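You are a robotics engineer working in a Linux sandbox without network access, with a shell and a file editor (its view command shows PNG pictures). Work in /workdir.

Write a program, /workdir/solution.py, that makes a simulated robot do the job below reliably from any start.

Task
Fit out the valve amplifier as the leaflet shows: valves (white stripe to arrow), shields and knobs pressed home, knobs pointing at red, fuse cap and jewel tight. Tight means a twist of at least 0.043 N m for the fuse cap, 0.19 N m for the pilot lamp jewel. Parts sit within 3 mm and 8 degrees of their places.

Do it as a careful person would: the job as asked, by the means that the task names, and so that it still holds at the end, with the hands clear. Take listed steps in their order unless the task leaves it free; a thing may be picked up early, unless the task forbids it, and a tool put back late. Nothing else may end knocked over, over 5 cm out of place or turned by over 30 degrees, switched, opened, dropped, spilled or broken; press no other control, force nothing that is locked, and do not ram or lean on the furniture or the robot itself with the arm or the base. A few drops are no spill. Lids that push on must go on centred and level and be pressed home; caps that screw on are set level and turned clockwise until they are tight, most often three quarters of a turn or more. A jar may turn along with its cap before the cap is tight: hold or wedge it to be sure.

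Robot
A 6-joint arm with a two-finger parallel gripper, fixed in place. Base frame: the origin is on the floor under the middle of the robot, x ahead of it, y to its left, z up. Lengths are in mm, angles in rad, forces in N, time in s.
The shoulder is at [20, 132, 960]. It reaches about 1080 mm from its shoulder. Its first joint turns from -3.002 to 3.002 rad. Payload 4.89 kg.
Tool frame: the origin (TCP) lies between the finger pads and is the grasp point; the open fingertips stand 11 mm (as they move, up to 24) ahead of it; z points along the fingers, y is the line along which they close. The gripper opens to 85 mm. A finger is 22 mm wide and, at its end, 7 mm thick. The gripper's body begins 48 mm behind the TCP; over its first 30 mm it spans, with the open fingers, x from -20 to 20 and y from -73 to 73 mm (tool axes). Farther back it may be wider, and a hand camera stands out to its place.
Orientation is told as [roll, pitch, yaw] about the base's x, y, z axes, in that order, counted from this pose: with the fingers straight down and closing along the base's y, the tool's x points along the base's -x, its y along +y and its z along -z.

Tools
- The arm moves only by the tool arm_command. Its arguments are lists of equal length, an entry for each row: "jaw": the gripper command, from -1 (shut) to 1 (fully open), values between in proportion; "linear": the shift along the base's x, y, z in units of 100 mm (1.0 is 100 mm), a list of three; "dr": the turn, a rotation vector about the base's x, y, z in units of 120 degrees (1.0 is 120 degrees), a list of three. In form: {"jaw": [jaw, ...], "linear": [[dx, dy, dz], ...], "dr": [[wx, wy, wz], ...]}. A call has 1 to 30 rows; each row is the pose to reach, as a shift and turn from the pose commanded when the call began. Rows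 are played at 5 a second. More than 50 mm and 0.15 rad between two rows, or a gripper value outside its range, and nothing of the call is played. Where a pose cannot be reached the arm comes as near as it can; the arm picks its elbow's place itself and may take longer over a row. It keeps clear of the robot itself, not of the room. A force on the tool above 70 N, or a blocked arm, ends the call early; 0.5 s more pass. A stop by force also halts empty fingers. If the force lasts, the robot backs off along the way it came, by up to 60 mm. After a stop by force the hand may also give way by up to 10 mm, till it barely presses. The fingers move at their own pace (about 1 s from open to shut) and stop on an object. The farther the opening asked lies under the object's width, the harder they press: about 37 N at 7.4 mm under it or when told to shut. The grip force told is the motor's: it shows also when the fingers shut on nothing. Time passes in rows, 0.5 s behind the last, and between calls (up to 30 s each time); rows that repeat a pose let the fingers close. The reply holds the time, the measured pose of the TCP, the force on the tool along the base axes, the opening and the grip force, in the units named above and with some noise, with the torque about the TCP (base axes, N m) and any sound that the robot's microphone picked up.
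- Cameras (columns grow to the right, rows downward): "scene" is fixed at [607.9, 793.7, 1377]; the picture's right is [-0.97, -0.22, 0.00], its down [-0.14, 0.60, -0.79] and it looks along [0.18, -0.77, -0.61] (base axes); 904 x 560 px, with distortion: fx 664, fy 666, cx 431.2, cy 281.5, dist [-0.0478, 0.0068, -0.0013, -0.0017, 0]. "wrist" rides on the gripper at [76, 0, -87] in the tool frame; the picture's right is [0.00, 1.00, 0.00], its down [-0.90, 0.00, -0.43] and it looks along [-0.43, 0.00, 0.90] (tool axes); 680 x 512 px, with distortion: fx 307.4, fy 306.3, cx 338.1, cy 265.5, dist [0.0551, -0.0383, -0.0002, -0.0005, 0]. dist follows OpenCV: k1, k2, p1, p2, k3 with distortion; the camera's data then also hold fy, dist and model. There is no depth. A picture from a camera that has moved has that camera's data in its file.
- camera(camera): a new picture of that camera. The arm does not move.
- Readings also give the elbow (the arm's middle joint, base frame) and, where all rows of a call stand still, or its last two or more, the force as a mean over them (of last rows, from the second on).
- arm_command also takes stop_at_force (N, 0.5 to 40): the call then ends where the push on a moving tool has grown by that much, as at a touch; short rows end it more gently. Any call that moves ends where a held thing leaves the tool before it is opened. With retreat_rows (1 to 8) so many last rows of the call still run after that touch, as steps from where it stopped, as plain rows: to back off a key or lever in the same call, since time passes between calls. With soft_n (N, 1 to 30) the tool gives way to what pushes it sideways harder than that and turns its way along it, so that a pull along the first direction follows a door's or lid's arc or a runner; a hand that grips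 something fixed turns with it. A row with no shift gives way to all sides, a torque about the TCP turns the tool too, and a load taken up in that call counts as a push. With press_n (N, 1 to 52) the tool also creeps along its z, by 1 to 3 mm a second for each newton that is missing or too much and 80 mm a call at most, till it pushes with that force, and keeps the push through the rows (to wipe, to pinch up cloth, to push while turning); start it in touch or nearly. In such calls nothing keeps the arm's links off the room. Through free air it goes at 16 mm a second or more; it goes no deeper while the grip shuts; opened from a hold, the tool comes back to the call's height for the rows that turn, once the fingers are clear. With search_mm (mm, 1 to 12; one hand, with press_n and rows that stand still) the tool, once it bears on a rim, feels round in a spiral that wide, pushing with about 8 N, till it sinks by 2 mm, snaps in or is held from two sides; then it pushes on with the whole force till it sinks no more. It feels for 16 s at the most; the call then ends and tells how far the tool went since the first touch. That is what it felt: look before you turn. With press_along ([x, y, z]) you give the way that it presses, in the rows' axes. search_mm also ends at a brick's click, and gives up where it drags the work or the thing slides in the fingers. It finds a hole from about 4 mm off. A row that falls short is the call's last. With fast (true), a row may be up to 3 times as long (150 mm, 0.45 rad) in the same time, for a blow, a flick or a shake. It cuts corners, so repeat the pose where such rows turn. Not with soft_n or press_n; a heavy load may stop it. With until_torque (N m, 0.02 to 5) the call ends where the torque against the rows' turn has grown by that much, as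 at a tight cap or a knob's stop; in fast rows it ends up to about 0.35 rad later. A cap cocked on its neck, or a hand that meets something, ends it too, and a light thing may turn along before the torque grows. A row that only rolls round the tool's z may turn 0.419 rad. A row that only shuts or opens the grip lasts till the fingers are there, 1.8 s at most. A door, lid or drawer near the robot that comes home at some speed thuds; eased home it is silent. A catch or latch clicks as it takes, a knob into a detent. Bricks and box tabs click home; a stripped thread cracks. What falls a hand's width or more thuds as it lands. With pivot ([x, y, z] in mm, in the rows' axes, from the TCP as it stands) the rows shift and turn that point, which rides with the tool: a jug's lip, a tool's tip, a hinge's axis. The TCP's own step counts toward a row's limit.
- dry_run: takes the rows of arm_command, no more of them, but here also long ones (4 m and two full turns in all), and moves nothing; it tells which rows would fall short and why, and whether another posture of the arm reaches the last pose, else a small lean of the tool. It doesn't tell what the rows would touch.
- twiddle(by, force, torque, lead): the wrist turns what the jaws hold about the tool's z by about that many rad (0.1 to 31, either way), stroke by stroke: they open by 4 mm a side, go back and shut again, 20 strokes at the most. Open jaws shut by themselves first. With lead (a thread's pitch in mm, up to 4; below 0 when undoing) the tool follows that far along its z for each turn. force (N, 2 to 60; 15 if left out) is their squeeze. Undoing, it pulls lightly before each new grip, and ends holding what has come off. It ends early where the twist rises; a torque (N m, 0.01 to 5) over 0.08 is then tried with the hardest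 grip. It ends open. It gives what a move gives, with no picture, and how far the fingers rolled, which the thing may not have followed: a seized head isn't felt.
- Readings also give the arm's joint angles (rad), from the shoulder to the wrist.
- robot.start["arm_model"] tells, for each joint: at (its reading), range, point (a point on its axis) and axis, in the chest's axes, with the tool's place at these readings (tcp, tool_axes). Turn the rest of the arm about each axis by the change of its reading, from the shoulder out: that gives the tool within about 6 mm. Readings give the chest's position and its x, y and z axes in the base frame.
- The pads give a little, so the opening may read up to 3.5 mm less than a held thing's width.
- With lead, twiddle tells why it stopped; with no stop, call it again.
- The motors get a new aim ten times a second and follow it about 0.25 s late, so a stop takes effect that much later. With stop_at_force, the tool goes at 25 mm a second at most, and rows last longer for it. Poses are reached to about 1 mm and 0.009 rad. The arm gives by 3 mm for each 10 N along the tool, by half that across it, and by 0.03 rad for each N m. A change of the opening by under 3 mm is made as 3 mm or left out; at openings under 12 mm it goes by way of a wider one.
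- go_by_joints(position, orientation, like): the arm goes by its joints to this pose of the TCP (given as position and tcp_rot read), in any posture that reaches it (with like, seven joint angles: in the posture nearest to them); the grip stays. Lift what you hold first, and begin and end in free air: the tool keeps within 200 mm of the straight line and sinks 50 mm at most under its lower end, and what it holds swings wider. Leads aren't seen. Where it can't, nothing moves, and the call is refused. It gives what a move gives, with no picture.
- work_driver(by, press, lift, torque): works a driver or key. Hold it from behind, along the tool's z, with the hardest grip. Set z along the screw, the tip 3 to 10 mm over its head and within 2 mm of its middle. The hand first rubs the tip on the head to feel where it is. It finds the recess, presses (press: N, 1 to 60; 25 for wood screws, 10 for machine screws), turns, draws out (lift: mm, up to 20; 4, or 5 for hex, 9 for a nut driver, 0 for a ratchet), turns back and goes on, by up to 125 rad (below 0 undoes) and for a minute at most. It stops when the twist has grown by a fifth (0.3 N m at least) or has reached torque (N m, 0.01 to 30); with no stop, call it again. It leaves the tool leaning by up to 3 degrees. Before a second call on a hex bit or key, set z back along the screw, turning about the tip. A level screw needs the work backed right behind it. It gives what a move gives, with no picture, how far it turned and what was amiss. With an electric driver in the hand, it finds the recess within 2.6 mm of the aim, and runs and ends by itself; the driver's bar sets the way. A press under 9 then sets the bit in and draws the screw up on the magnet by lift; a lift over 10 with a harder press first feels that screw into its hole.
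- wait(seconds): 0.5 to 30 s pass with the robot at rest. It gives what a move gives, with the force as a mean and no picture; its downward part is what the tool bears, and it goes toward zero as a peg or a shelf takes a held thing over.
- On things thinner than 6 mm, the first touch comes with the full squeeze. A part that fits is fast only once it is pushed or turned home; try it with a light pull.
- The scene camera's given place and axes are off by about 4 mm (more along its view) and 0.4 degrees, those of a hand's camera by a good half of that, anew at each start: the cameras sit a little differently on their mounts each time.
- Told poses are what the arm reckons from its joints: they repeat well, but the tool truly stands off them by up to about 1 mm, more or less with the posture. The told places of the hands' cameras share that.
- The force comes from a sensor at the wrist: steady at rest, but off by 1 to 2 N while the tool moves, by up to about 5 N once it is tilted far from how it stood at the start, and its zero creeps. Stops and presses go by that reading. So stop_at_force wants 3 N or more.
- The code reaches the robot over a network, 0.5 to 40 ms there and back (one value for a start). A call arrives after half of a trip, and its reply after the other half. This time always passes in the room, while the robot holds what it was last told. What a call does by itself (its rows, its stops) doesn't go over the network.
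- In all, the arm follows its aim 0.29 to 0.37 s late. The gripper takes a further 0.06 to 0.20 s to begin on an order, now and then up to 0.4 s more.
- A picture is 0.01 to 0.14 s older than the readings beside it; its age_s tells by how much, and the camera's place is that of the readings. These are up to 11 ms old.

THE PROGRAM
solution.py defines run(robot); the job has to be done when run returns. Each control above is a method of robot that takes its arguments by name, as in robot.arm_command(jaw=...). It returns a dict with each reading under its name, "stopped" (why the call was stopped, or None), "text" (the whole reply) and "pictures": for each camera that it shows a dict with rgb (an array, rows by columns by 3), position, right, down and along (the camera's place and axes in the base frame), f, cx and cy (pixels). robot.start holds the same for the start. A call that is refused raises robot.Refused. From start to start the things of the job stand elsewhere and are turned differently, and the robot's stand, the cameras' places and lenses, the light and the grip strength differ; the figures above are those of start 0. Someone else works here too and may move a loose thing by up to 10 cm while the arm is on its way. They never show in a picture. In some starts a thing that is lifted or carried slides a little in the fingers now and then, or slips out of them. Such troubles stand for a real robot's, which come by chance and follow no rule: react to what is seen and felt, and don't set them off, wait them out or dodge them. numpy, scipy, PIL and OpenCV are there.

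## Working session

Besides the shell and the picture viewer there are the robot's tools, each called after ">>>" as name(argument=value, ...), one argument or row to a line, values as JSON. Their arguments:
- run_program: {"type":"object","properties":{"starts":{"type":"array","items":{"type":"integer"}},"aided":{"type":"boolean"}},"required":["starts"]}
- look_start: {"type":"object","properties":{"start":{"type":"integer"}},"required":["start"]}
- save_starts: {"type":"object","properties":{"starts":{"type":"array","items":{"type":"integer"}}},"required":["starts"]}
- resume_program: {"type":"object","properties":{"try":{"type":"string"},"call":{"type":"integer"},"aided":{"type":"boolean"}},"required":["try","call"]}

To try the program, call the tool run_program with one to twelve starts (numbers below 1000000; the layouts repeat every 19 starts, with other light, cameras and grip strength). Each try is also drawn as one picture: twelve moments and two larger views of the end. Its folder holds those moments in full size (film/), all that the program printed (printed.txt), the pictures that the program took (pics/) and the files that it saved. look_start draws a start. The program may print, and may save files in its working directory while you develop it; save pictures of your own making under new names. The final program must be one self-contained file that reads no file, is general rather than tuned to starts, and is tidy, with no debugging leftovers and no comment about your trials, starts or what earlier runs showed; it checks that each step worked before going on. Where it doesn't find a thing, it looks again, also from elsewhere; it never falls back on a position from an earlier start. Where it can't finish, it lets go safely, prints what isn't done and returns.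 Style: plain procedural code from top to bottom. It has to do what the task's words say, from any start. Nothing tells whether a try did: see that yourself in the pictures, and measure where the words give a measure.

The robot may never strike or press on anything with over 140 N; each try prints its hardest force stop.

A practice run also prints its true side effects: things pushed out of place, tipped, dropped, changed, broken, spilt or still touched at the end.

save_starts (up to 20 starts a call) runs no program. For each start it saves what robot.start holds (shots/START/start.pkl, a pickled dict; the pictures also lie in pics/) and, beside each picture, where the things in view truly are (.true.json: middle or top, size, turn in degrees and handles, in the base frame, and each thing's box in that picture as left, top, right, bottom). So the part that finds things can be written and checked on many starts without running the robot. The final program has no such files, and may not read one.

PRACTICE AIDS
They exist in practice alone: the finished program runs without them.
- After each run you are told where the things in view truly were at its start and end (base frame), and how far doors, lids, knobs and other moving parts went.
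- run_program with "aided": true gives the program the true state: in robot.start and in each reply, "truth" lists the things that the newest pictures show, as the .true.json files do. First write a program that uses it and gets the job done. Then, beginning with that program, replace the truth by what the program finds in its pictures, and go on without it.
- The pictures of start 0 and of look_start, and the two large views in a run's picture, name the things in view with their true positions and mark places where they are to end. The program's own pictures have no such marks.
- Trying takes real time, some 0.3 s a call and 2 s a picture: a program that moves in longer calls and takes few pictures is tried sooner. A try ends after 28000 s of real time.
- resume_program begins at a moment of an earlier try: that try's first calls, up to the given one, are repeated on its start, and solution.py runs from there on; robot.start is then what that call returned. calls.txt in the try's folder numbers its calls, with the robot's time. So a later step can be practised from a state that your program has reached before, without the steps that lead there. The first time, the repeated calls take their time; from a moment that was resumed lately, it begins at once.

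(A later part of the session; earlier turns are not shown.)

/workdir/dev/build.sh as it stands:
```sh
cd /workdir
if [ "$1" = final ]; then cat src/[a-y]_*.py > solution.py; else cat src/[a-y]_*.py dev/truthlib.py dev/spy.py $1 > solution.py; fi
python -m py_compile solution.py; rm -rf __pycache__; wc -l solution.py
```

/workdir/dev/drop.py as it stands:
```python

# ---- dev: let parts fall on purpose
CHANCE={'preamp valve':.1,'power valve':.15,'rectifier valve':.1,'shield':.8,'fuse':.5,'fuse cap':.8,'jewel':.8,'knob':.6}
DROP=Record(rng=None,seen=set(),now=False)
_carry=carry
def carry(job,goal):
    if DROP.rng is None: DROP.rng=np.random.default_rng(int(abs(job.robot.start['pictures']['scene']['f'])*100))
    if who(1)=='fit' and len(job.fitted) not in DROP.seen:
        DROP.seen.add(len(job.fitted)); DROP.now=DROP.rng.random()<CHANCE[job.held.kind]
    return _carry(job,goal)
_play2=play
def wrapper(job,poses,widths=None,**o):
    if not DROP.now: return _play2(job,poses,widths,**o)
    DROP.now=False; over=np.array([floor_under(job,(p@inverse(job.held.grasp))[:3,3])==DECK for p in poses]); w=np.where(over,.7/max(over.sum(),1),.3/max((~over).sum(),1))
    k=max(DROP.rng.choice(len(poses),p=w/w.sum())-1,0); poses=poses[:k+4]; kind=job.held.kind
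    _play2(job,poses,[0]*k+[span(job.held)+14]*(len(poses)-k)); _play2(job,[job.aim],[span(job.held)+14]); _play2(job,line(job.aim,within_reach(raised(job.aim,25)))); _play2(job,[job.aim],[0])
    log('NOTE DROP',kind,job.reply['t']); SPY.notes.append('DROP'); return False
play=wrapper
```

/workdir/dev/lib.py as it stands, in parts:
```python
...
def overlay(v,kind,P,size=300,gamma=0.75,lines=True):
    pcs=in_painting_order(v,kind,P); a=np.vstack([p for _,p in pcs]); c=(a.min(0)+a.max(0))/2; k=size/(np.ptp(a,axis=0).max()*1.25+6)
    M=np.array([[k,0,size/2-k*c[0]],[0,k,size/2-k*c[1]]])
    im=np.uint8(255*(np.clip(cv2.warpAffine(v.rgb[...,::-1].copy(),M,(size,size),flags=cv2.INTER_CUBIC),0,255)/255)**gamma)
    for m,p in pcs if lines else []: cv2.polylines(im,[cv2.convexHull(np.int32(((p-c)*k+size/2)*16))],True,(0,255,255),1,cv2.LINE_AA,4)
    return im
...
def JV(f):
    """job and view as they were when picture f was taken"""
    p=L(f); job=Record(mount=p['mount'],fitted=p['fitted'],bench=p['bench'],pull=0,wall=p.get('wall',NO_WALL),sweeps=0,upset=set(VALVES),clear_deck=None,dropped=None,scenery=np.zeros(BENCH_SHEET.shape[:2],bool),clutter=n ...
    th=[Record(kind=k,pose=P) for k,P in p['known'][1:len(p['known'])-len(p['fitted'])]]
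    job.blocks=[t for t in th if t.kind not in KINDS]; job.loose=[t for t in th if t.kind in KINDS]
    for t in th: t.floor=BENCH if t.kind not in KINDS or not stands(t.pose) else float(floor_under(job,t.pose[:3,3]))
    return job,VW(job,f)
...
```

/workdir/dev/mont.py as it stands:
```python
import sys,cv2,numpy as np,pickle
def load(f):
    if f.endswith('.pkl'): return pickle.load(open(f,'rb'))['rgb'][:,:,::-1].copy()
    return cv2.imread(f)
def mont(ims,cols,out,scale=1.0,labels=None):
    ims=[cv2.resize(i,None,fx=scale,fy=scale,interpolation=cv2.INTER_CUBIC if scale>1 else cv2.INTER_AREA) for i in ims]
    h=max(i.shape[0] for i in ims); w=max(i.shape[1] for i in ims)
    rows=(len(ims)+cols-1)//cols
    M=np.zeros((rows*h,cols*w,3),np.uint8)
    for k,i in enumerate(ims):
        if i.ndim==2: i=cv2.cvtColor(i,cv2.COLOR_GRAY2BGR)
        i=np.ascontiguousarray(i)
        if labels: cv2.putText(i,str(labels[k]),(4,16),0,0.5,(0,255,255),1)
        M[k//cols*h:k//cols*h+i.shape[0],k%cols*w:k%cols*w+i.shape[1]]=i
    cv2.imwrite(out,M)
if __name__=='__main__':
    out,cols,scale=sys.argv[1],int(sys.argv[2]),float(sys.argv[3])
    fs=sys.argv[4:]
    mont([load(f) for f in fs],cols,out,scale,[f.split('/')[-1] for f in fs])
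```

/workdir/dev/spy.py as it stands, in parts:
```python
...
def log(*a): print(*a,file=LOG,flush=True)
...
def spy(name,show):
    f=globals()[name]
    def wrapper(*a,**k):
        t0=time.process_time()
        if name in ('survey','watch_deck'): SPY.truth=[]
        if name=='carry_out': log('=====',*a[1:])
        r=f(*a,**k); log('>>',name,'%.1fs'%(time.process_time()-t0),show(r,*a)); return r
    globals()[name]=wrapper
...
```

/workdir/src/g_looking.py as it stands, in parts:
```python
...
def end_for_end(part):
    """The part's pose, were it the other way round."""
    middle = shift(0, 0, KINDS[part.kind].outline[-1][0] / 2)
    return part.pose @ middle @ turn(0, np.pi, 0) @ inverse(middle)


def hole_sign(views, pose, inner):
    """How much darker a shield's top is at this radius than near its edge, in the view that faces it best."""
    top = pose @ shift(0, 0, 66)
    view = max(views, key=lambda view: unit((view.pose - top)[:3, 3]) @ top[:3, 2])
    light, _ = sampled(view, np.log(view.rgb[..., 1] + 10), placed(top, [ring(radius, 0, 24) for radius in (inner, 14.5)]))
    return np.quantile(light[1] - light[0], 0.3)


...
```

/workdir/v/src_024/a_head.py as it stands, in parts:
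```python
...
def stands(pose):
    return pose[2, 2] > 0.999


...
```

View /workdir/v/a.png

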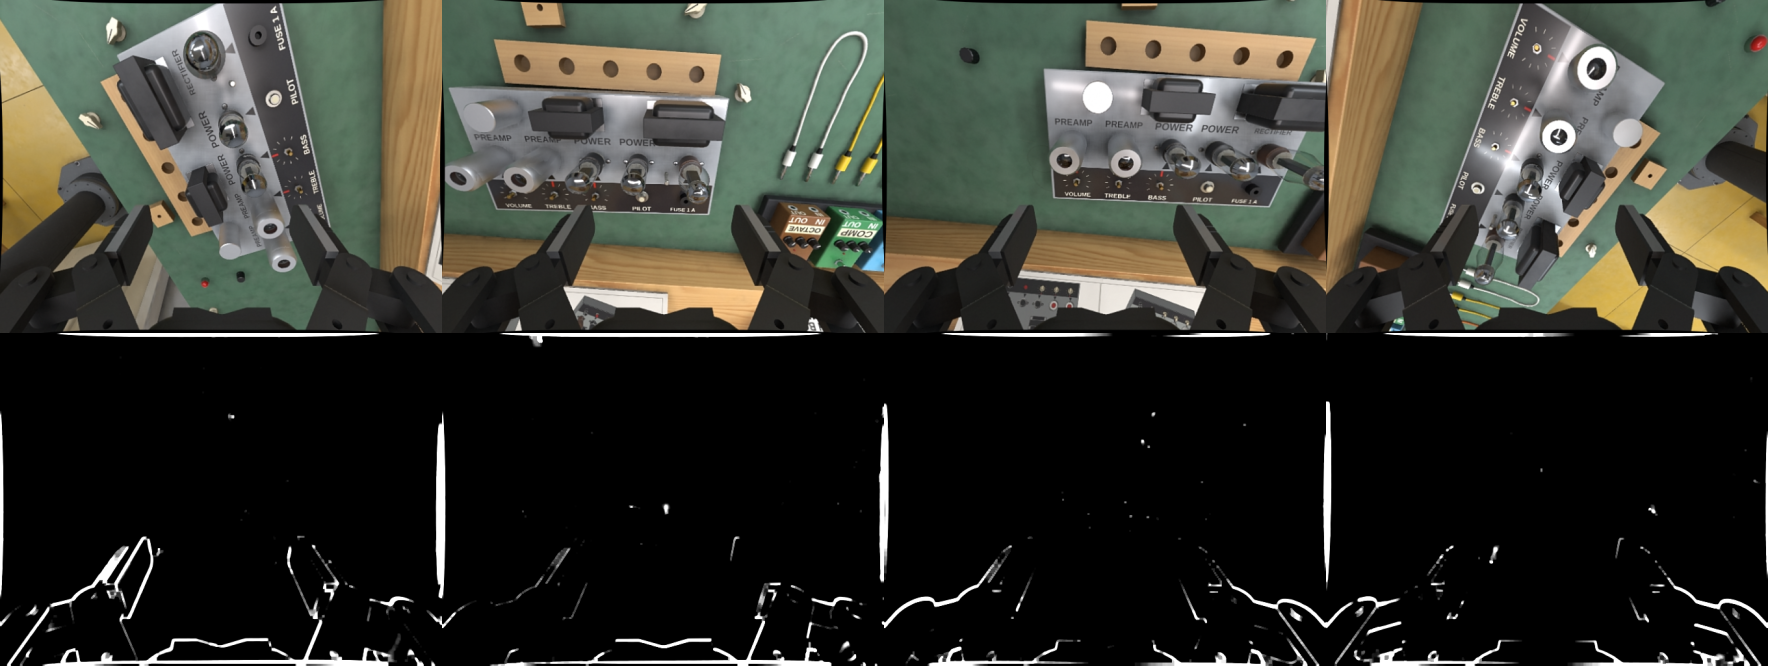

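```bash
cd /workdir && sed -i "s/^CHANCE=.*/CHANCE={'preamp valve':.1,'power valve':.15,'rectifier valve':.1,'shield':.8,'fuse':.5,'fuse cap':.8,'jewel':.8,'knob':.6}/" dev/drop.py && sed -i 's/\[:1500\]/[:700]/' dev/spy.py && python - <<'E'
s=open('/workdir/dev/spy.py').read()
if 'quiet' not in s:
    s+='''
import builtins
def print(*a,**k):  # quiet
    if 'file' in k or not str(a[0]).startswith('Not done: part') or not getattr(SPY,'said',0): builtins.print(*a,**k)
    SPY.said=getattr(SPY,'said',0) or ('file' not in k and str(a[0]).startswith('Not done: part'))
'''
    open('/workdir/dev/spy.py','w').write(s)
E
sh dev/build.sh dev/drop.py
```

```text
1786 solution.py
```

>>> run_program(
  starts=[76,77,78,80,82,89,91,92],
  aided=true,
)

```text
start 76: the program ran to its end; ended at 1740 s after 767 calls; force stops 0; side effects: pb white lead was pushed out of place; picture: runs/025_start76/film.png
truly, at the start (base frame, mm): amplifier chassis middle [856.0, 202.0, 801.0], turned 87.0 degrees; mains fuse middle [686.0, 50.0, 760.0], turned -84.0 degrees; preamp valve middle [706.0, 303.0, 781.0], turned -66.0 degrees; preamp valve middle [705.0, 123.0, 781.0], turned -126.0 degrees; valve shield middle [794.0, -62.0, 773.0], turned -118.0 degrees; valve shield middle [680.0, -184.0, 773.0], turned -76.0 degrees; power valve middle [707.0, 363.0, 790.0], turned -106.0 degrees; power valve middle [705.0, 183.0, 790.0], turned -51.0 degrees; rectifier valve middle [706.0, 243.0, 797.0], turned -116.0 degrees; fuse cap middle [639.0, 144.0, 748.0], turned -155.0 degrees; pilot lamp jewel middle [618.0, -61.0, 748.0], turned -74.0 degrees; pointer knob middle [640.0, 361.0, 748.0], turned -46.0 degrees; pointer knob middle [634.0, 288.0, 748.0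], turned -139.0 degrees; pointer knob middle [641.0, 206.0, 748.0], turned -16.0 degrees; valve block middle [706.0, 243.0, 750.0], turned -91.0 degrees
truly, at the end (base frame, mm): amplifier chassis middle [856.0, 202.0, 801.0], turned 87.0 degrees; mains fuse middle [923.0, 334.0, 802.0], turned 22.0 degrees; preamp valve middle [850.0, 57.0, 821.0], turned 84.0 degrees; preamp valve middle [853.0, 127.0, 821.0], turned 87.0 degrees; valve shield middle [850.0, 57.0, 829.0], turned -103.0 degrees; valve shield middle [853.0, 127.0, 829.0], turned -10.0 degrees; power valve middle [857.0, 197.0, 830.0], turned 89.0 degrees; power valve middle [860.0, 262.0, 830.0], turned 89.0 degrees; rectifier valve middle [864.0, 337.0, 838.0], turned 90.0 degrees; fuse cap middle [781.0, 229.0, 804.0], turned -150.0 degrees; pilot lamp jewel middle [618.0, -61.0, 748.0], turned -74.0 degrees; pointer knob middle [635.0, 360.0, 748.0], turned -36.0 degrees; pointer knob middle [634.0, 288.0, 748.0], turned -139.0 degrees; pointer knob middle [641.0, 206.0, 748.0], turned -16.0 degrees; white patch plug middle [671.0, 245.0, 747.0], turned 0.0 degrees; valve block middle [705.0, 235.0, 750.0], turned -90.0 degrees
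Not done: part 9 of 13, a fuse cap.
DROP; FAIL shield 262; survey; notthere shield [-45.   37.6   0.   -0.    0. ] 341.9; FAIL shield 341; survey; misplaced shield [868.2  18.5 760. ] t90 err [-5.7 -1.1 -0.  -0.   0. ]; inhand shield [-0.4 -1.1  3.5 -0.  -0.2] 432.3; aside; 665.6 travel<carry heard: thud; DROP; FAIL power  672; deck [2.1 0.5 0.9 0.  0.2] 0.85; aside?; survey; aside; FAIL rectif 984; DROP; FAIL fuse 1077; survey; misplaced fuse [ 922.  -303.2  743.1] t90 err [-226.5  340.8   16.8    0.   -90. ]; gone fuse [-238.5  349.8   16.8    0.   -90. ] 1154.8; survey; misplaced fuse [633.5 534.3 740. ] t0 err [  51.6 -484.4    4.    -0.     0. ]; aside; inhand fuse [-2.1 -1.2  0.3  0.   6.9] 1292.9; 1354.7 travel<carry he | cpu 185

start 77: the program ran to its end; ended at 1233 s after 497 calls; force stops 0; side effects: none; picture: runs/025_start77/film.png
truly, at the start (base frame, mm): amplifier chassis middle [950.0, 146.0, 801.0], turned -95.0 degrees; mains fuse middle [679.0, 206.0, 760.0], turned -71.0 degrees; preamp valve middle [785.0, 322.0, 781.0], turned -63.0 degrees; preamp valve middle [792.0, 142.0, 781.0], turned -123.0 degrees; valve shield middle [772.0, 67.0, 773.0], turned 38.0 degrees; valve shield middle [781.0, -57.0, 773.0], turned 89.0 degrees; power valve middle [817.0, 496.0, 755.0], turned 130.0 degrees; power valve middle [790.0, 202.0, 790.0], turned -48.0 degrees; rectifier valve middle [788.0, 262.0, 797.0], turned -113.0 degrees; fuse cap middle [682.0, 121.0, 748.0], turned -175.0 degrees; pilot lamp jewel middle [675.0, -17.0, 748.0], turned -2.0 degrees; pointer knob middle [701.0, 436.0, 748.0], turned -48.0 degrees; pointer knob middle [678.0, 355.0, 748.0], turned -105.0 degrees; pointer knob middle [684.0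, 276.0, 748.0], turned -21.0 degrees; fuse block middle [679.0, 206.0, 748.0], turned -71.0 degrees; valve block middle [788.0, 262.0, 750.0], turned -88.0 degrees
truly, at the end (base frame, mm): amplifier chassis middle [950.0, 146.0, 801.0], turned -95.0 degrees; mains fuse middle [679.0, 206.0, 760.0], turned -71.0 degrees; preamp valve middle [964.0, 290.0, 821.0], turned -95.0 degrees; preamp valve middle [958.0, 221.0, 821.0], turned -95.0 degrees; valve shield middle [964.0, 290.0, 829.0], turned 35.0 degrees; valve shield middle [755.0, 9.0, 773.0], turned -83.0 degrees; power valve middle [817.0, 496.0, 755.0], turned 130.0 degrees; power valve middle [790.0, 202.0, 790.0], turned -48.0 degrees; rectifier valve middle [788.0, 262.0, 797.0], turned -113.0 degrees; fuse cap middle [682.0, 121.0, 748.0], turned -175.0 degrees; pilot lamp jewel middle [675.0, -17.0, 748.0], turned -2.0 degrees; pointer knob middle [701.0, 436.0, 748.0], turned -48.0 degrees; pointer knob middle [678.0, 355.0, 748.0], turned -105.0 degrees; pointer knob middle [684.0, 276.0, 748.0], turned -21.0 degrees; fuse block middle [679.0, 206.0, 748.0], turned -71.0 degrees; valve block middle [788.0, 262.0, 750.0], turned -88.0 degrees
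Not done: part 4 of 13, a shield.
DROP; FAIL shield 233; survey; aside; notthere shield [ 1.4  0.8  0.  -0.   0. ] 415.9; aside?; survey; misplaced shield [755.6   8.7 740. ] t0 err [ -0.    0.4   0.   -0.  180. ]; notthere shield [0.7 0.4 0.  0.  0. ] 475.7; aside?; survey; misplaced shield [754.9   8.1 740. ] t0 err [  0.7   0.8   0.   -0.  180. ]; notthere shield [0.5 0.8 0.  0.  0. ] 539.0; aside?; survey; misplaced shield [755.7   8.5 740. ] t0 err [ -0.1   0.5   0.   -0.  180. ]; notthere shield [1.1 0.5 0.  0.  0. ] 601.8; aside?; survey; misplaced shield [754.6   8.7 740. ] t0 err [  1.1   0.4   0.   -0.  180. ]; notthere shield [1.1 0.4 0.  0.  0. ] 663.6; aside?; survey; misplaced shield [755.3   8.9 740. ] t0 err  | cpu 353

start 78: the program ran to its end; ended at 2424 s after 1083 calls; force stops 0; side effects: pb white lead was pushed out of place; picture: runs/025_start78/film.png
truly, at the start (base frame, mm): amplifier chassis middle [902.0, 35.0, 801.0], turned -85.0 degrees; mains fuse middle [619.0, 42.0, 760.0], turned -93.0 degrees; preamp valve middle [703.0, 168.0, 781.0], turned -64.0 degrees; preamp valve middle [706.0, -12.0, 781.0], turned -124.0 degrees; valve shield middle [751.0, -160.0, 773.0], turned -80.0 degrees; valve shield middle [800.0, -226.0, 773.0], turned 25.0 degrees; power valve middle [742.0, 331.0, 755.0], turned 23.0 degrees; power valve middle [705.0, 48.0, 790.0], turned -49.0 degrees; rectifier valve middle [704.0, 108.0, 797.0], turned -114.0 degrees; fuse cap middle [636.0, -102.0, 748.0], turned 26.0 degrees; pilot lamp jewel middle [748.0, -78.0, 748.0], turned -103.0 degrees; pointer knob middle [632.0, 298.0, 748.0], turned 147.0 degrees; pointer knob middle [625.0, 175.0, 748.0], turned -144.0 degrees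; pointer knob middle [622.0, 119.0, 748.0], turned -2.0 degrees; fuse block middle [619.0, 42.0, 748.0], turned -93.0 degrees; valve block middle [704.0, 108.0, 750.0], turned -89.0 degrees
truly, at the end (base frame, mm): amplifier chassis middle [902.0, 35.0, 801.0], turned -85.0 degrees; valve shield middle [888.0, 179.0, 829.0], turned -62.0 degrees; valve shield middle [895.0, 110.0, 829.0], turned -4.0 degrees; power valve middle [908.0, -25.0, 830.0], turned -89.0 degrees; power valve middle [902.0, 40.0, 830.0], turned -88.0 degrees; rectifier valve middle [915.0, -99.0, 837.0], turned -84.0 degrees; fuse cap middle [855.0, -105.0, 816.0], turned -23.0 degrees; pilot lamp jewel middle [848.0, -35.0, 807.0], turned -143.0 degrees; pointer knob middle [844.0, 40.0, 807.0], turned -83.0 degrees; pointer knob middle [832.0, 169.0, 807.0], turned -83.0 degrees; pointer knob middle [838.0, 104.0, 807.0], turned -85.0 degrees; white patch lead middle [656.0, 72.0, 758.0]; fuse block middle [614.0, 38.0, 748.0], turned -94.0 degrees; valve block middle [704.0, 108.0, 750.0], turned -89.0 degrees; white patch plug middle [762.0, 94.0, 752.0], turned 85.0 degrees; white patch plug middle [634.0, 212.0, 747.0], turned -172.0 degrees
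DROP; FAIL shield 250; deck [-28.9  -4.7 -70.2   0.   38.5] 0.49; aside?; deck [-28.2  -4.5 -70.6   0.   40.8] 0.49; aside?; deck [-28.2  -5.  -70.6   0.   40.7] 0.49; aside?; survey; aside; inhand power valve [ 0.4 -1.1  5.9 -4.4  1.8] 621.2; aside; DROP; FAIL power  739; deck [-0.6  0.7  0.5 -0.  -0.2] 0.85; aside?; deck [ 0.   0.1 -1.8  0.   5.3] 0.84; aside?; survey; aside; inhand power valve [-1.5 -2.6  0.8 -4.5 -0.3] 952.8; DROP; FAIL fuse 1083; survey; misplaced fuse [641.  428.8 740. ] t0 err [ -20.5 -387.7    4.    -0.     0. ]; aside; 1266.8 travel<carry heard: thud; DROP; FAIL fuse c 1272; survey; coax True [ -0. -26.]; aside?; survey; coax True [-30.   0.]; aside?; survey; DROP;  | cpu 204

start 80: the program ran to its end; ended at 1241 s after 500 calls; force stops 0; side effects: none; picture: runs/025_start80/film.png
truly, at the start (base frame, mm): amplifier chassis middle [811.0, 227.0, 801.0], turned -87.0 degrees; mains fuse middle [588.0, 245.0, 760.0], turned -90.0 degrees; preamp valve middle [662.0, 380.0, 781.0], turned -65.0 degrees; preamp valve middle [662.0, 200.0, 781.0], turned -125.0 degrees; valve shield middle [647.0, 114.0, 773.0], turned -95.0 degrees; valve shield middle [783.0, -86.0, 773.0], turned -99.0 degrees; power valve middle [662.0, 440.0, 790.0], turned -105.0 degrees; power valve middle [662.0, 260.0, 790.0], turned -50.0 degrees; rectifier valve middle [662.0, 320.0, 797.0], turned -115.0 degrees; fuse cap middle [609.0, 65.0, 748.0], turned -89.0 degrees; pilot lamp jewel middle [716.0, -18.0, 748.0], turned 80.0 degrees; pointer knob middle [651.0, 506.0, 748.0], turned 126.0 degrees; pointer knob middle [585.0, 349.0, 748.0], turned -116.0 degrees; pointer knob middle [605.0, 298.0, 748.0], turned 10.0 degrees
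truly, at the end (base frame, mm): amplifier chassis middle [811.0, 227.0, 801.0], turned -87.0 degrees; mains fuse middle [588.0, 245.0, 760.0], turned -90.0 degrees; preamp valve middle [807.0, 302.0, 821.0], turned -87.0 degrees; preamp valve middle [804.0, 372.0, 821.0], turned -88.0 degrees; valve shield middle [803.0, 372.0, 829.0], turned -79.0 degrees; valve shield middle [710.0, -101.0, 773.0], turned 42.0 degrees; power valve middle [662.0, 440.0, 790.0], turned -105.0 degrees; power valve middle [662.0, 260.0, 790.0], turned -50.0 degrees; rectifier valve middle [662.0, 320.0, 797.0], turned -115.0 degrees; fuse cap middle [609.0, 65.0, 748.0], turned -89.0 degrees; pilot lamp jewel middle [716.0, -18.0, 748.0], turned 80.0 degrees; pointer knob middle [651.0, 506.0, 748.0], turned 126.0 degrees; pointer knob middle [585.0, 349.0, 748.0], turned -116.0 degrees; pointer knob middle [605.0, 298.0, 748.0], turned 10.0 degrees; fuse block middle [588.0, 245.0, 748.0], turned -90.0 degrees; valve block middle [662.0, 320.0, 750.0], turned -90.0 degrees
Not done: part 4 of 13, a shield.
DROP; FAIL preamp 192; deck [-0.2 -0.   1.1  0.   3.9] 0.79; aside?; survey; aside; 503.0 travel<carry heard: thud; DROP; FAIL shield 509; survey; aside; notthere shield [0.2 0.9 0.  0.  0. ] 640.2; aside?; survey; misplaced shield [ 722.9 -332.4  740. ] t0 err [-13.1 231.8   0.    0.  180. ]; gone shield [-13.1 231.8   0.    0.  180. ] 699.0; survey; misplaced shield [ 712.5 -102.   740. ] t0 err [ -2.7   1.5   0.    0.  180. ]; notthere shield [-2.   1.1  0.  -0.   0. ] 762.6; aside?; survey; misplaced shield [ 711.4 -101.7  740. ] t0 err [ -1.5   1.2   0.    0.  180. ]; notthere shield [-0.4  0.8  0.  -0.   0. ] 825.8; aside?; survey; misplaced shield [ 861.8 -325.3  740. ] t0 err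 [-151.8 | cpu 281

start 82: the program ran to its end; ended at 1265 s after 562 calls; force stops 0; side effects: none; picture: runs/025_start82/film.png
truly, at the start (base frame, mm): amplifier chassis middle [927.0, 247.0, 801.0], turned -88.0 degrees; mains fuse middle [624.0, 211.0, 760.0], turned -88.0 degrees; preamp valve middle [712.0, 380.0, 781.0], turned -65.0 degrees; preamp valve middle [712.0, 200.0, 781.0], turned -125.0 degrees; valve shield middle [661.0, 84.0, 773.0], turned 115.0 degrees; valve shield middle [735.0, 99.0, 773.0], turned -177.0 degrees; power valve middle [783.0, 304.0, 755.0], turned -151.0 degrees; power valve middle [712.0, 260.0, 790.0], turned -50.0 degrees; rectifier valve middle [712.0, 320.0, 797.0], turned -115.0 degrees; fuse cap middle [618.0, 21.0, 748.0], turned -16.0 degrees; pilot lamp jewel middle [684.0, 139.0, 748.0], turned -113.0 degrees; pointer knob middle [783.0, 542.0, 748.0], turned 44.0 degrees; pointer knob middle [652.0, 468.0, 748.0], turned 21.0 degrees; pointer knob middle [639.0, 392.0, 748.0], turned -36.0 degrees; fuse block middle [624.0, 211.0, 748.0], turned -88.0 degrees
truly, at the end (base frame, mm): amplifier chassis middle [927.0, 247.0, 801.0], turned -88.0 degrees; preamp valve middle [923.0, 392.0, 821.0], turned -88.0 degrees; preamp valve middle [925.0, 322.0, 821.0], turned -88.0 degrees; valve shield middle [922.0, 392.0, 829.0], turned -174.0 degrees; valve shield middle [924.0, 322.0, 829.0], turned 26.0 degrees; power valve middle [929.0, 187.0, 830.0], turned -90.0 degrees; power valve middle [927.0, 252.0, 830.0], turned -86.0 degrees; rectifier valve middle [931.0, 112.0, 837.0], turned -88.0 degrees; fuse cap middle [870.0, 111.0, 819.0], turned -11.0 degrees; pilot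 lamp jewel middle [684.0, 139.0, 748.0], turned -113.0 degrees; pointer knob middle [783.0, 542.0, 748.0], turned 44.0 degrees; pointer knob middle [652.0, 468.0, 748.0], turned 21.0 degrees; pointer knob middle [639.0, 392.0, 748.0], turned -36.0 degrees; fuse block middle [624.0, 210.0, 748.0], turned -88.0 degrees; valve block middle [712.0, 320.0, 750.0], turned -90.0 degrees
Not done: part 9 of 13, a fuse cap.
notthere shield [-47.5 -59.1   0.   -0.    0. ] 219.3; FAIL shield 219; survey; DROP; FAIL shield 357; deck [ 1.3  2.8 -1.4  0.   4.2] 0.64; aside?; survey; aside; aside; aside; DROP; FAIL fuse c 933; deck [ -1.3   0.4   6.3  -0.  -76.9] 0.41; NOGRASP; aside?; deck [ -2.1   1.4   6.9  -0.  -92.5] 0.45; NOGRASP; aside?; deck [ -1.6   0.4   5.7  -0.  -75.1] 0.44; NOGRASP; aside?; deck [ -1.1   0.4   6.3  -0.  -77.3] 0.43; NOGRASP; aside?; deck [ -1.    0.4   5.1  -0.  -76. ] 0.42; NOGRASP; aside?; deck [ -1.6   0.5   6.2  -0.  -78.8] 0.44; NOGRASP; aside?; deck [ -1.3   0.3   5.7  -0.  -75.1] 0.43; NOGRASP; aside?; deck [ -1.8   1.6   7.6  -0.  -74.7] 0.43; NOGRASP; aside?; deck [ -1.4   0.4   | cpu 151

start 89: the program ran to its end; ended at 1957 s after 807 calls; force stops 0; side effects: none; picture: runs/025_start89/film.png
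truly, at the start (base frame, mm): amplifier chassis middle [923.0, 206.0, 801.0], turned -95.0 degrees; mains fuse middle [693.0, 239.0, 760.0], turned -93.0 degrees; preamp valve middle [762.0, 380.0, 781.0], turned -65.0 degrees; preamp valve middle [762.0, 200.0, 781.0], turned -125.0 degrees; valve shield middle [736.0, 99.0, 773.0], turned -10.0 degrees; valve shield middle [839.0, -124.0, 773.0], turned 92.0 degrees; power valve middle [863.0, 502.0, 755.0], turned 162.0 degrees; power valve middle [762.0, 260.0, 790.0], turned -50.0 degrees; rectifier valve middle [762.0, 320.0, 797.0], turned -115.0 degrees; fuse cap middle [705.0, 148.0, 748.0], turned -100.0 degrees; pilot lamp jewel middle [772.0, -4.0, 748.0], turned -49.0 degrees; pointer knob middle [766.0, 546.0, 748.0], turned -3.0 degrees; pointer knob middle [690.0, 444.0, 748.0], turned 26.0 degrees; pointer knob middle [671.0, 339.0, 748.0], turned -30.0 degrees; fuse block middle [693.0, 239.0, 748.0], turned -93.0 degrees; valve block middle [762.0, 320.0, 750.0], turned -90.0 degrees
truly, at the end (base frame, mm): amplifier chassis middle [923.0, 206.0, 801.0], turned -95.0 degrees; mains fuse middle [693.0, 239.0, 760.0], turned -93.0 degrees; preamp valve middle [937.0, 350.0, 821.0], turned -95.0 degrees; preamp valve middle [930.0, 280.0, 821.0], turned -94.0 degrees; valve shield middle [936.0, 350.0, 829.0], turned 22.0 degrees; valve shield middle [769.0, 68.0, 761.0], turned -96.0 degrees; power valve middle [863.0, 502.0, 755.0], turned 162.0 degrees; power valve middle [762.0, 260.0, 790.0], turned -50.0 degrees; rectifier valve middle [762.0, 320.0, 797.0], turned -115.0 degrees; fuse cap middle [705.0, 148.0, 748.0], turned -100.0 degrees; pilot lamp jewel middle [771.0, -12.0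, 748.0], turned -45.0 degrees; pointer knob middle [766.0, 546.0, 748.0], turned -3.0 degrees; pointer knob middle [690.0, 444.0, 748.0], turned 26.0 degrees; pointer knob middle [671.0, 339.0, 748.0], turned -30.0 degrees; fuse block middle [693.0, 239.0, 748.0], turned -93.0 degrees; valve block middle [762.0, 320.0, 750.0], turned -90.0 degrees
n.py", line 1726, in play
    if r['t']-SPY.since>900: raise RuntimeError('stuck')
                             ^^^^^^^^^^^^^^^^^^^^^^^^^^^
RuntimeError: stuck

DROP; FAIL preamp 173; deck [ 1.5  1.1 -6.7  0.  62.2] 0.74; aside?; deck [ 1.8  1.1 -7.9  0.  61.8] 0.73; aside?; deck [ 2.7  1.3 -9.4 -0.  62.3] 0.71; coax True [  2.  -25.9]; aside?; deck [-0.1 -0.1  0.   0.   3.8] 0.83; aside?; survey; 421.8 travel<take the forearm leant on something, up to 22 N | stopped in row 16: the arm was blocked; the commanded pose is now the measu; aside?; survey; 490.8 travel<take the forearm leant on something, up to 17 N | stopped in row 15: the arm was blocked; the commanded pose is now the measu; aside?; survey; aside?; survey; aside?; survey; coax True [14.8 -2.2]; aside?; survey; aside; DROP; FAIL shield 904; deck [  1.4   2.4  -1.1   0.  -10.7] 0.64; asid | cpu 370

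start 91: the program ran to its end; ended at 1476 s after 599 calls; force stops 0; side effects: none; picture: runs/025_start91/film.png
truly, at the start (base frame, mm): amplifier chassis middle [808.0, 172.0, 801.0], turned -84.0 degrees; mains fuse middle [539.0, 250.0, 760.0], turned -102.0 degrees; preamp valve middle [678.0, 417.0, 774.0], turned -130.0 degrees; preamp valve middle [612.0, 200.0, 781.0], turned -125.0 degrees; valve shield middle [654.0, 75.0, 773.0], turned -64.0 degrees; valve shield middle [639.0, -27.0, 773.0], turned -37.0 degrees; power valve middle [749.0, 435.0, 755.0], turned -139.0 degrees; power valve middle [612.0, 260.0, 790.0], turned -50.0 degrees; rectifier valve middle [612.0, 320.0, 797.0], turned -115.0 degrees; fuse cap middle [538.0, 180.0, 748.0], turned 8.0 degrees; pilot lamp jewel middle [586.0, 127.0, 748.0], turned 154.0 degrees; pointer knob middle [587.0, 512.0, 748.0], turned 159.0 degrees; pointer knob middle [546.0, 461.0, 748.0], turned -152.0 degrees; pointer knob middle [528.0, 382.0, 748.0], turned -24.0 degrees; fuse block middle [539.0, 250.0, 748.0], turned -102.0 degrees; valve block middle [612.0, 320.0, 750.0], turned -90.0 degrees
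truly, at the end (base frame, mm): amplifier chassis middle [808.0, 172.0, 801.0], turned -84.0 degrees; mains fuse middle [539.0, 250.0, 760.0], turned -102.0 degrees; preamp valve middle [794.0, 316.0, 821.0], turned -84.0 degrees; preamp valve middle [801.0, 246.0, 821.0], turned -84.0 degrees; valve shield middle [794.0, 316.0, 829.0], turned -42.0 degrees; valve shield middle [717.0, -136.0, 773.0], turned -114.0 degrees; power valve middle [639.0, 41.0, 783.0], turned 17.0 degrees; power valve middle [612.0, 260.0, 790.0], turned -50.0 degrees; rectifier valve middle [612.0, 320.0, 797.0], turned -115.0 degrees; fuse cap middle [538.0, 180.0, 748.0], turned 8.0 degrees; pilot lamp jewel middle [586.0, 127.0, 748.0], turned 154.0 degrees; pointer knob middle [587.0, 512.0, 748.0], turned 159.0 degrees; pointer knob middle [546.0, 461.0, 748.0], turned -152.0 degrees; pointer knob middle [528.0, 382.0, 748.0], turned -24.0 degrees
n.py", line 1726, in play
    if r['t']-SPY.since>900: raise RuntimeError('stuck')
                             ^^^^^^^^^^^^^^^^^^^^^^^^^^^
RuntimeError: stuck

DROP; FAIL preamp 177; deck [-0.8  0.1  0.3 -0.   2.4] 0.80; aside?; survey; aside; DROP; FAIL shield 423; deck [-1.9  2.8 -0.9 -0.  -9.9] 0.68; aside?; survey; aside; DROP; FAIL shield 661; deck [ -3.9   3.7  -2.5   0.  167.5] 0.75; aside?; survey; aside; notthere shield [ 0.9 -0.8  0.   0.   0. ] 828.8; aside?; survey; misplaced shield [ 716.5 -137.7  740. ] t0 err [  0.3  -0.4   0.   -0.  180. ]; notthere shield [ 0.3 -1.   0.   0.   0. ] 939.6; aside?; survey power valve; misplaced shield [777.6 414.5 760. ] t90 err [  44.3 -117.8   69.     0.   -90. ]; aside; gone shield [  78.2 -175.     0.    -0.   180. ] 1100.4; survey; misplaced shield [ 717.2 -138.7  740. ] t0 err [ -0.4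   0.5   0. | cpu 311

start 92: the program ran to its end; ended at 1208 s after 479 calls; force stops 0; side effects: none; picture: runs/025_start92/film.png
truly, at the start (base frame, mm): amplifier chassis middle [937.0, 299.0, 801.0], turned -86.0 degrees; mains fuse middle [676.0, 188.0, 760.0], turned -90.0 degrees; preamp valve middle [762.0, 330.0, 781.0], turned -65.0 degrees; preamp valve middle [762.0, 150.0, 781.0], turned -125.0 degrees; valve shield middle [861.0, 46.0, 773.0], turned 6.0 degrees; valve shield middle [840.0, -43.0, 773.0], turned -18.0 degrees; power valve middle [785.0, 482.0, 755.0], turned -169.0 degrees; power valve middle [762.0, 210.0, 790.0], turned -50.0 degrees; rectifier valve middle [762.0, 270.0, 797.0], turned -115.0 degrees; fuse cap middle [801.0, 36.0, 748.0], turned 48.0 degrees; pilot lamp jewel middle [696.0, -7.0, 748.0], turned 150.0 degrees; pointer knob middle [679.0, 388.0, 748.0], turned -17.0 degrees; pointer knob middle [683.0, 311.0, 748.0], turned -128.0 degrees; pointer knob middle [680.0, 248.0, 748.0], turned -108.0 degrees
truly, at the end (base frame, mm): 
Not done: part 4 of 13, a shield.
notthere shield [ 18.2 -67.9   0.   -0.    0. ] 223.8; FAIL shield 223; survey; DROP; FAIL shield 303; survey; aside; coax False [  0.8 -15. ]; aside?; survey; coax False [-0.1 15. ]; aside?; survey; coax False [  0.5 -15. ]; aside?; survey; aside; coax True [ -7.1 179.9]; aside?; survey; aside; notthere shield None 957.1; aside?; survey; notthere shield None 1017.4; aside?; survey; notthere shield None 1079.8; aside?; survey; notthere shield None 1143.5; aside?; survey; notthere shield None 1203.1; aside? | cpu 290
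```

```bash
cd /workdir/dev && export OMP_NUM_THREADS=1 && cat > t45.py <<'E'
from lib import *
import re
def cases(pat):
    for d in sorted(glob.glob('../runs/'+pat)):
        T=open(d+'/log.txt').read().split('\n'); pics=[]
        for l in T:
            if l.startswith('PIC'): pics.append(l.split())
            if l.startswith('>> look_closely') and 'shield' in l and ' t90 ' in l and all(p[2]=='at' for p in pics[-3:]):
                yield d,[int(p[1]) for p in pics[-3:]],l
if __name__=='__main__':
    ims=[];lab=[]
    for d,ns,l in cases(sys.argv[1]):
        V=[JV(d+'/s%03dat.pkl'%n)[1] for n in ns]
        job,_=JV(glob.glob(d+'/s%03d*.pkl'%(ns[-1]+1))[0]); P=[p for p in job.loose if p.kind=='shield' and not stands(p.pose)]
        if not P: continue
        p=P[0]; print(d[-2:],ns,'%.2f %.2f'%(hole_sign(V,p.pose,4),hole_sign(V,end_for_end(p),4)),l[30:])
        for v,n in zip(V,ns): ims.append(overlay(v,'shield',p.pose,200,lines=False)); lab.append(d[-2:]+' %d'%n)
    mont(ims[:45],9,'../v/a.png',1,lab)
E
python t45.py '025*'
```

```text
76 [69, 70, 71] 0.11 -0.17 hield [863.3  18.  760. ] t90 err [-1.8 -0.6 -0.  -0.   0. ]')
77 [54, 55, 56] -0.34 -0.54 hield [ 793.2 -123.5  760.1] t90 err [-0.2 -0.   1.  -0.  -0. ]')
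78 [64, 65, 66] 0.41 -0.04 hield [813.4 -91.4 760. ] t90 err [-1.4 -0.3 -0.  -0.   0. ]')
80 [77, 78, 79] -0.28 -1.18 hield [ 835.8 -137.8  760.1] t90 err [-0.6 -0.1  1.   0.  -0. ]')
82 [65, 66, 67] -0.01 -0.34 hield [752.4 -88.4 760. ] t90 err [-1.4  1.   1.   0.   0. ]')
89 [136, 137, 138] 0.08 -0.32 hield [ 763.  -125.6  760. ] t90 err [-0.4 -0.4 -0.   0.   0. ]')
89 [155, 156, 157] 0.26 -0.26 hield [803.5  64.6 760. ] t90 err [-0.7 -0.2  1.   0.   0. ]')
89 [172, 173, 174] 0.27 -0.42 hield [803.6  64.3 760. ] t90 err [-1.  -0.1  1.   0.   0. ]')
89 [189, 190, 191] 0.23 0.01 hield [803.7  65.2 760. ] t90 err [-1.  -0.3  1.   0.   0. ]')
89 [206, 207, 208] 0.22 -0.09 hield [803.4  64.7 760. ] t90 err [-0.8 -0.2  1.   0.   0. ]')
89 [223, 224, 225] 0.25 -0.18 hield [803.7  64.7 760. ] t90 err [-1.1 -0.1  1.   0.   0. ]')
89 [240, 241, 242] 0.22 -0.29 hield [803.7  64.2 760. ] t90 err [-1.1  0.1  1.   0.   0. ]')
89 [257, 258, 259] 0.25 -0.03 hield [803.8  65.  760. ] t90 err [-1.  -0.2  1.   0.   0. ]')
89 [274, 275, 276] 0.21 0.00 hield [803.5  65.2 760. ] t90 err [-0.9 -0.4  1.   0.   0. ]')
91 [73, 74, 75] 0.12 -0.35 hield [726.1 -95.9 760. ] t90 err [-0.5 -0.8  1.  -0.   0. ]')
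91 [92, 93, 94] -0.19 -0.28 hield [ 723.4 -116.6  760.1] t90 err [ 0.2 -0.1  1.   0.  -0. ]')
91 [136, 137, 138] 0.18 -0.19 hield [722.5 454.2 760.1] t90 err [  44.1 -121.4   69.    -0.   -90. ]')
92 [65, 66, 67] -0.22 -0.28 hield [813.3 292.2 760.1] t90 err [-0.1 -0.9 -0.   0.  -0. ]')
92 [70, 71, 72] -0.21 -0.34 hield [813.3 292.2 760.1] t90 err [-0.1 -0.9 -0.   0.  -0. ]')
92 [82, 83, 84] -0.18 -0.34 hield [811.6 277.1 760.1] t90 err [ 0.3 -1.1 -0.   0.  -0. ]')
92 [94, 95, 96] -0.41 -0.60 hield [811.2 359.  760. ] t90 err [ 0.1  0.2 -0.  -0.   0. ]')
92 [107, 108, 109] -0.27 -0.30 hield [812.8 324.7 760.1] t90 err [ 0.1 -1.5 -0.   0.  -0. ]')
92 [112, 113, 114] -0.22 -0.31 hield [810.6 390.5 760. ] t90 err [-0.3 -1.3 -0.  -0.   0. ]')
92 [124, 125, 126] -0.18 -0.29 hield [809.7 506.4 760.1] t90 err [-1.4 -1.1 -0.   0.  -0. ]')
```

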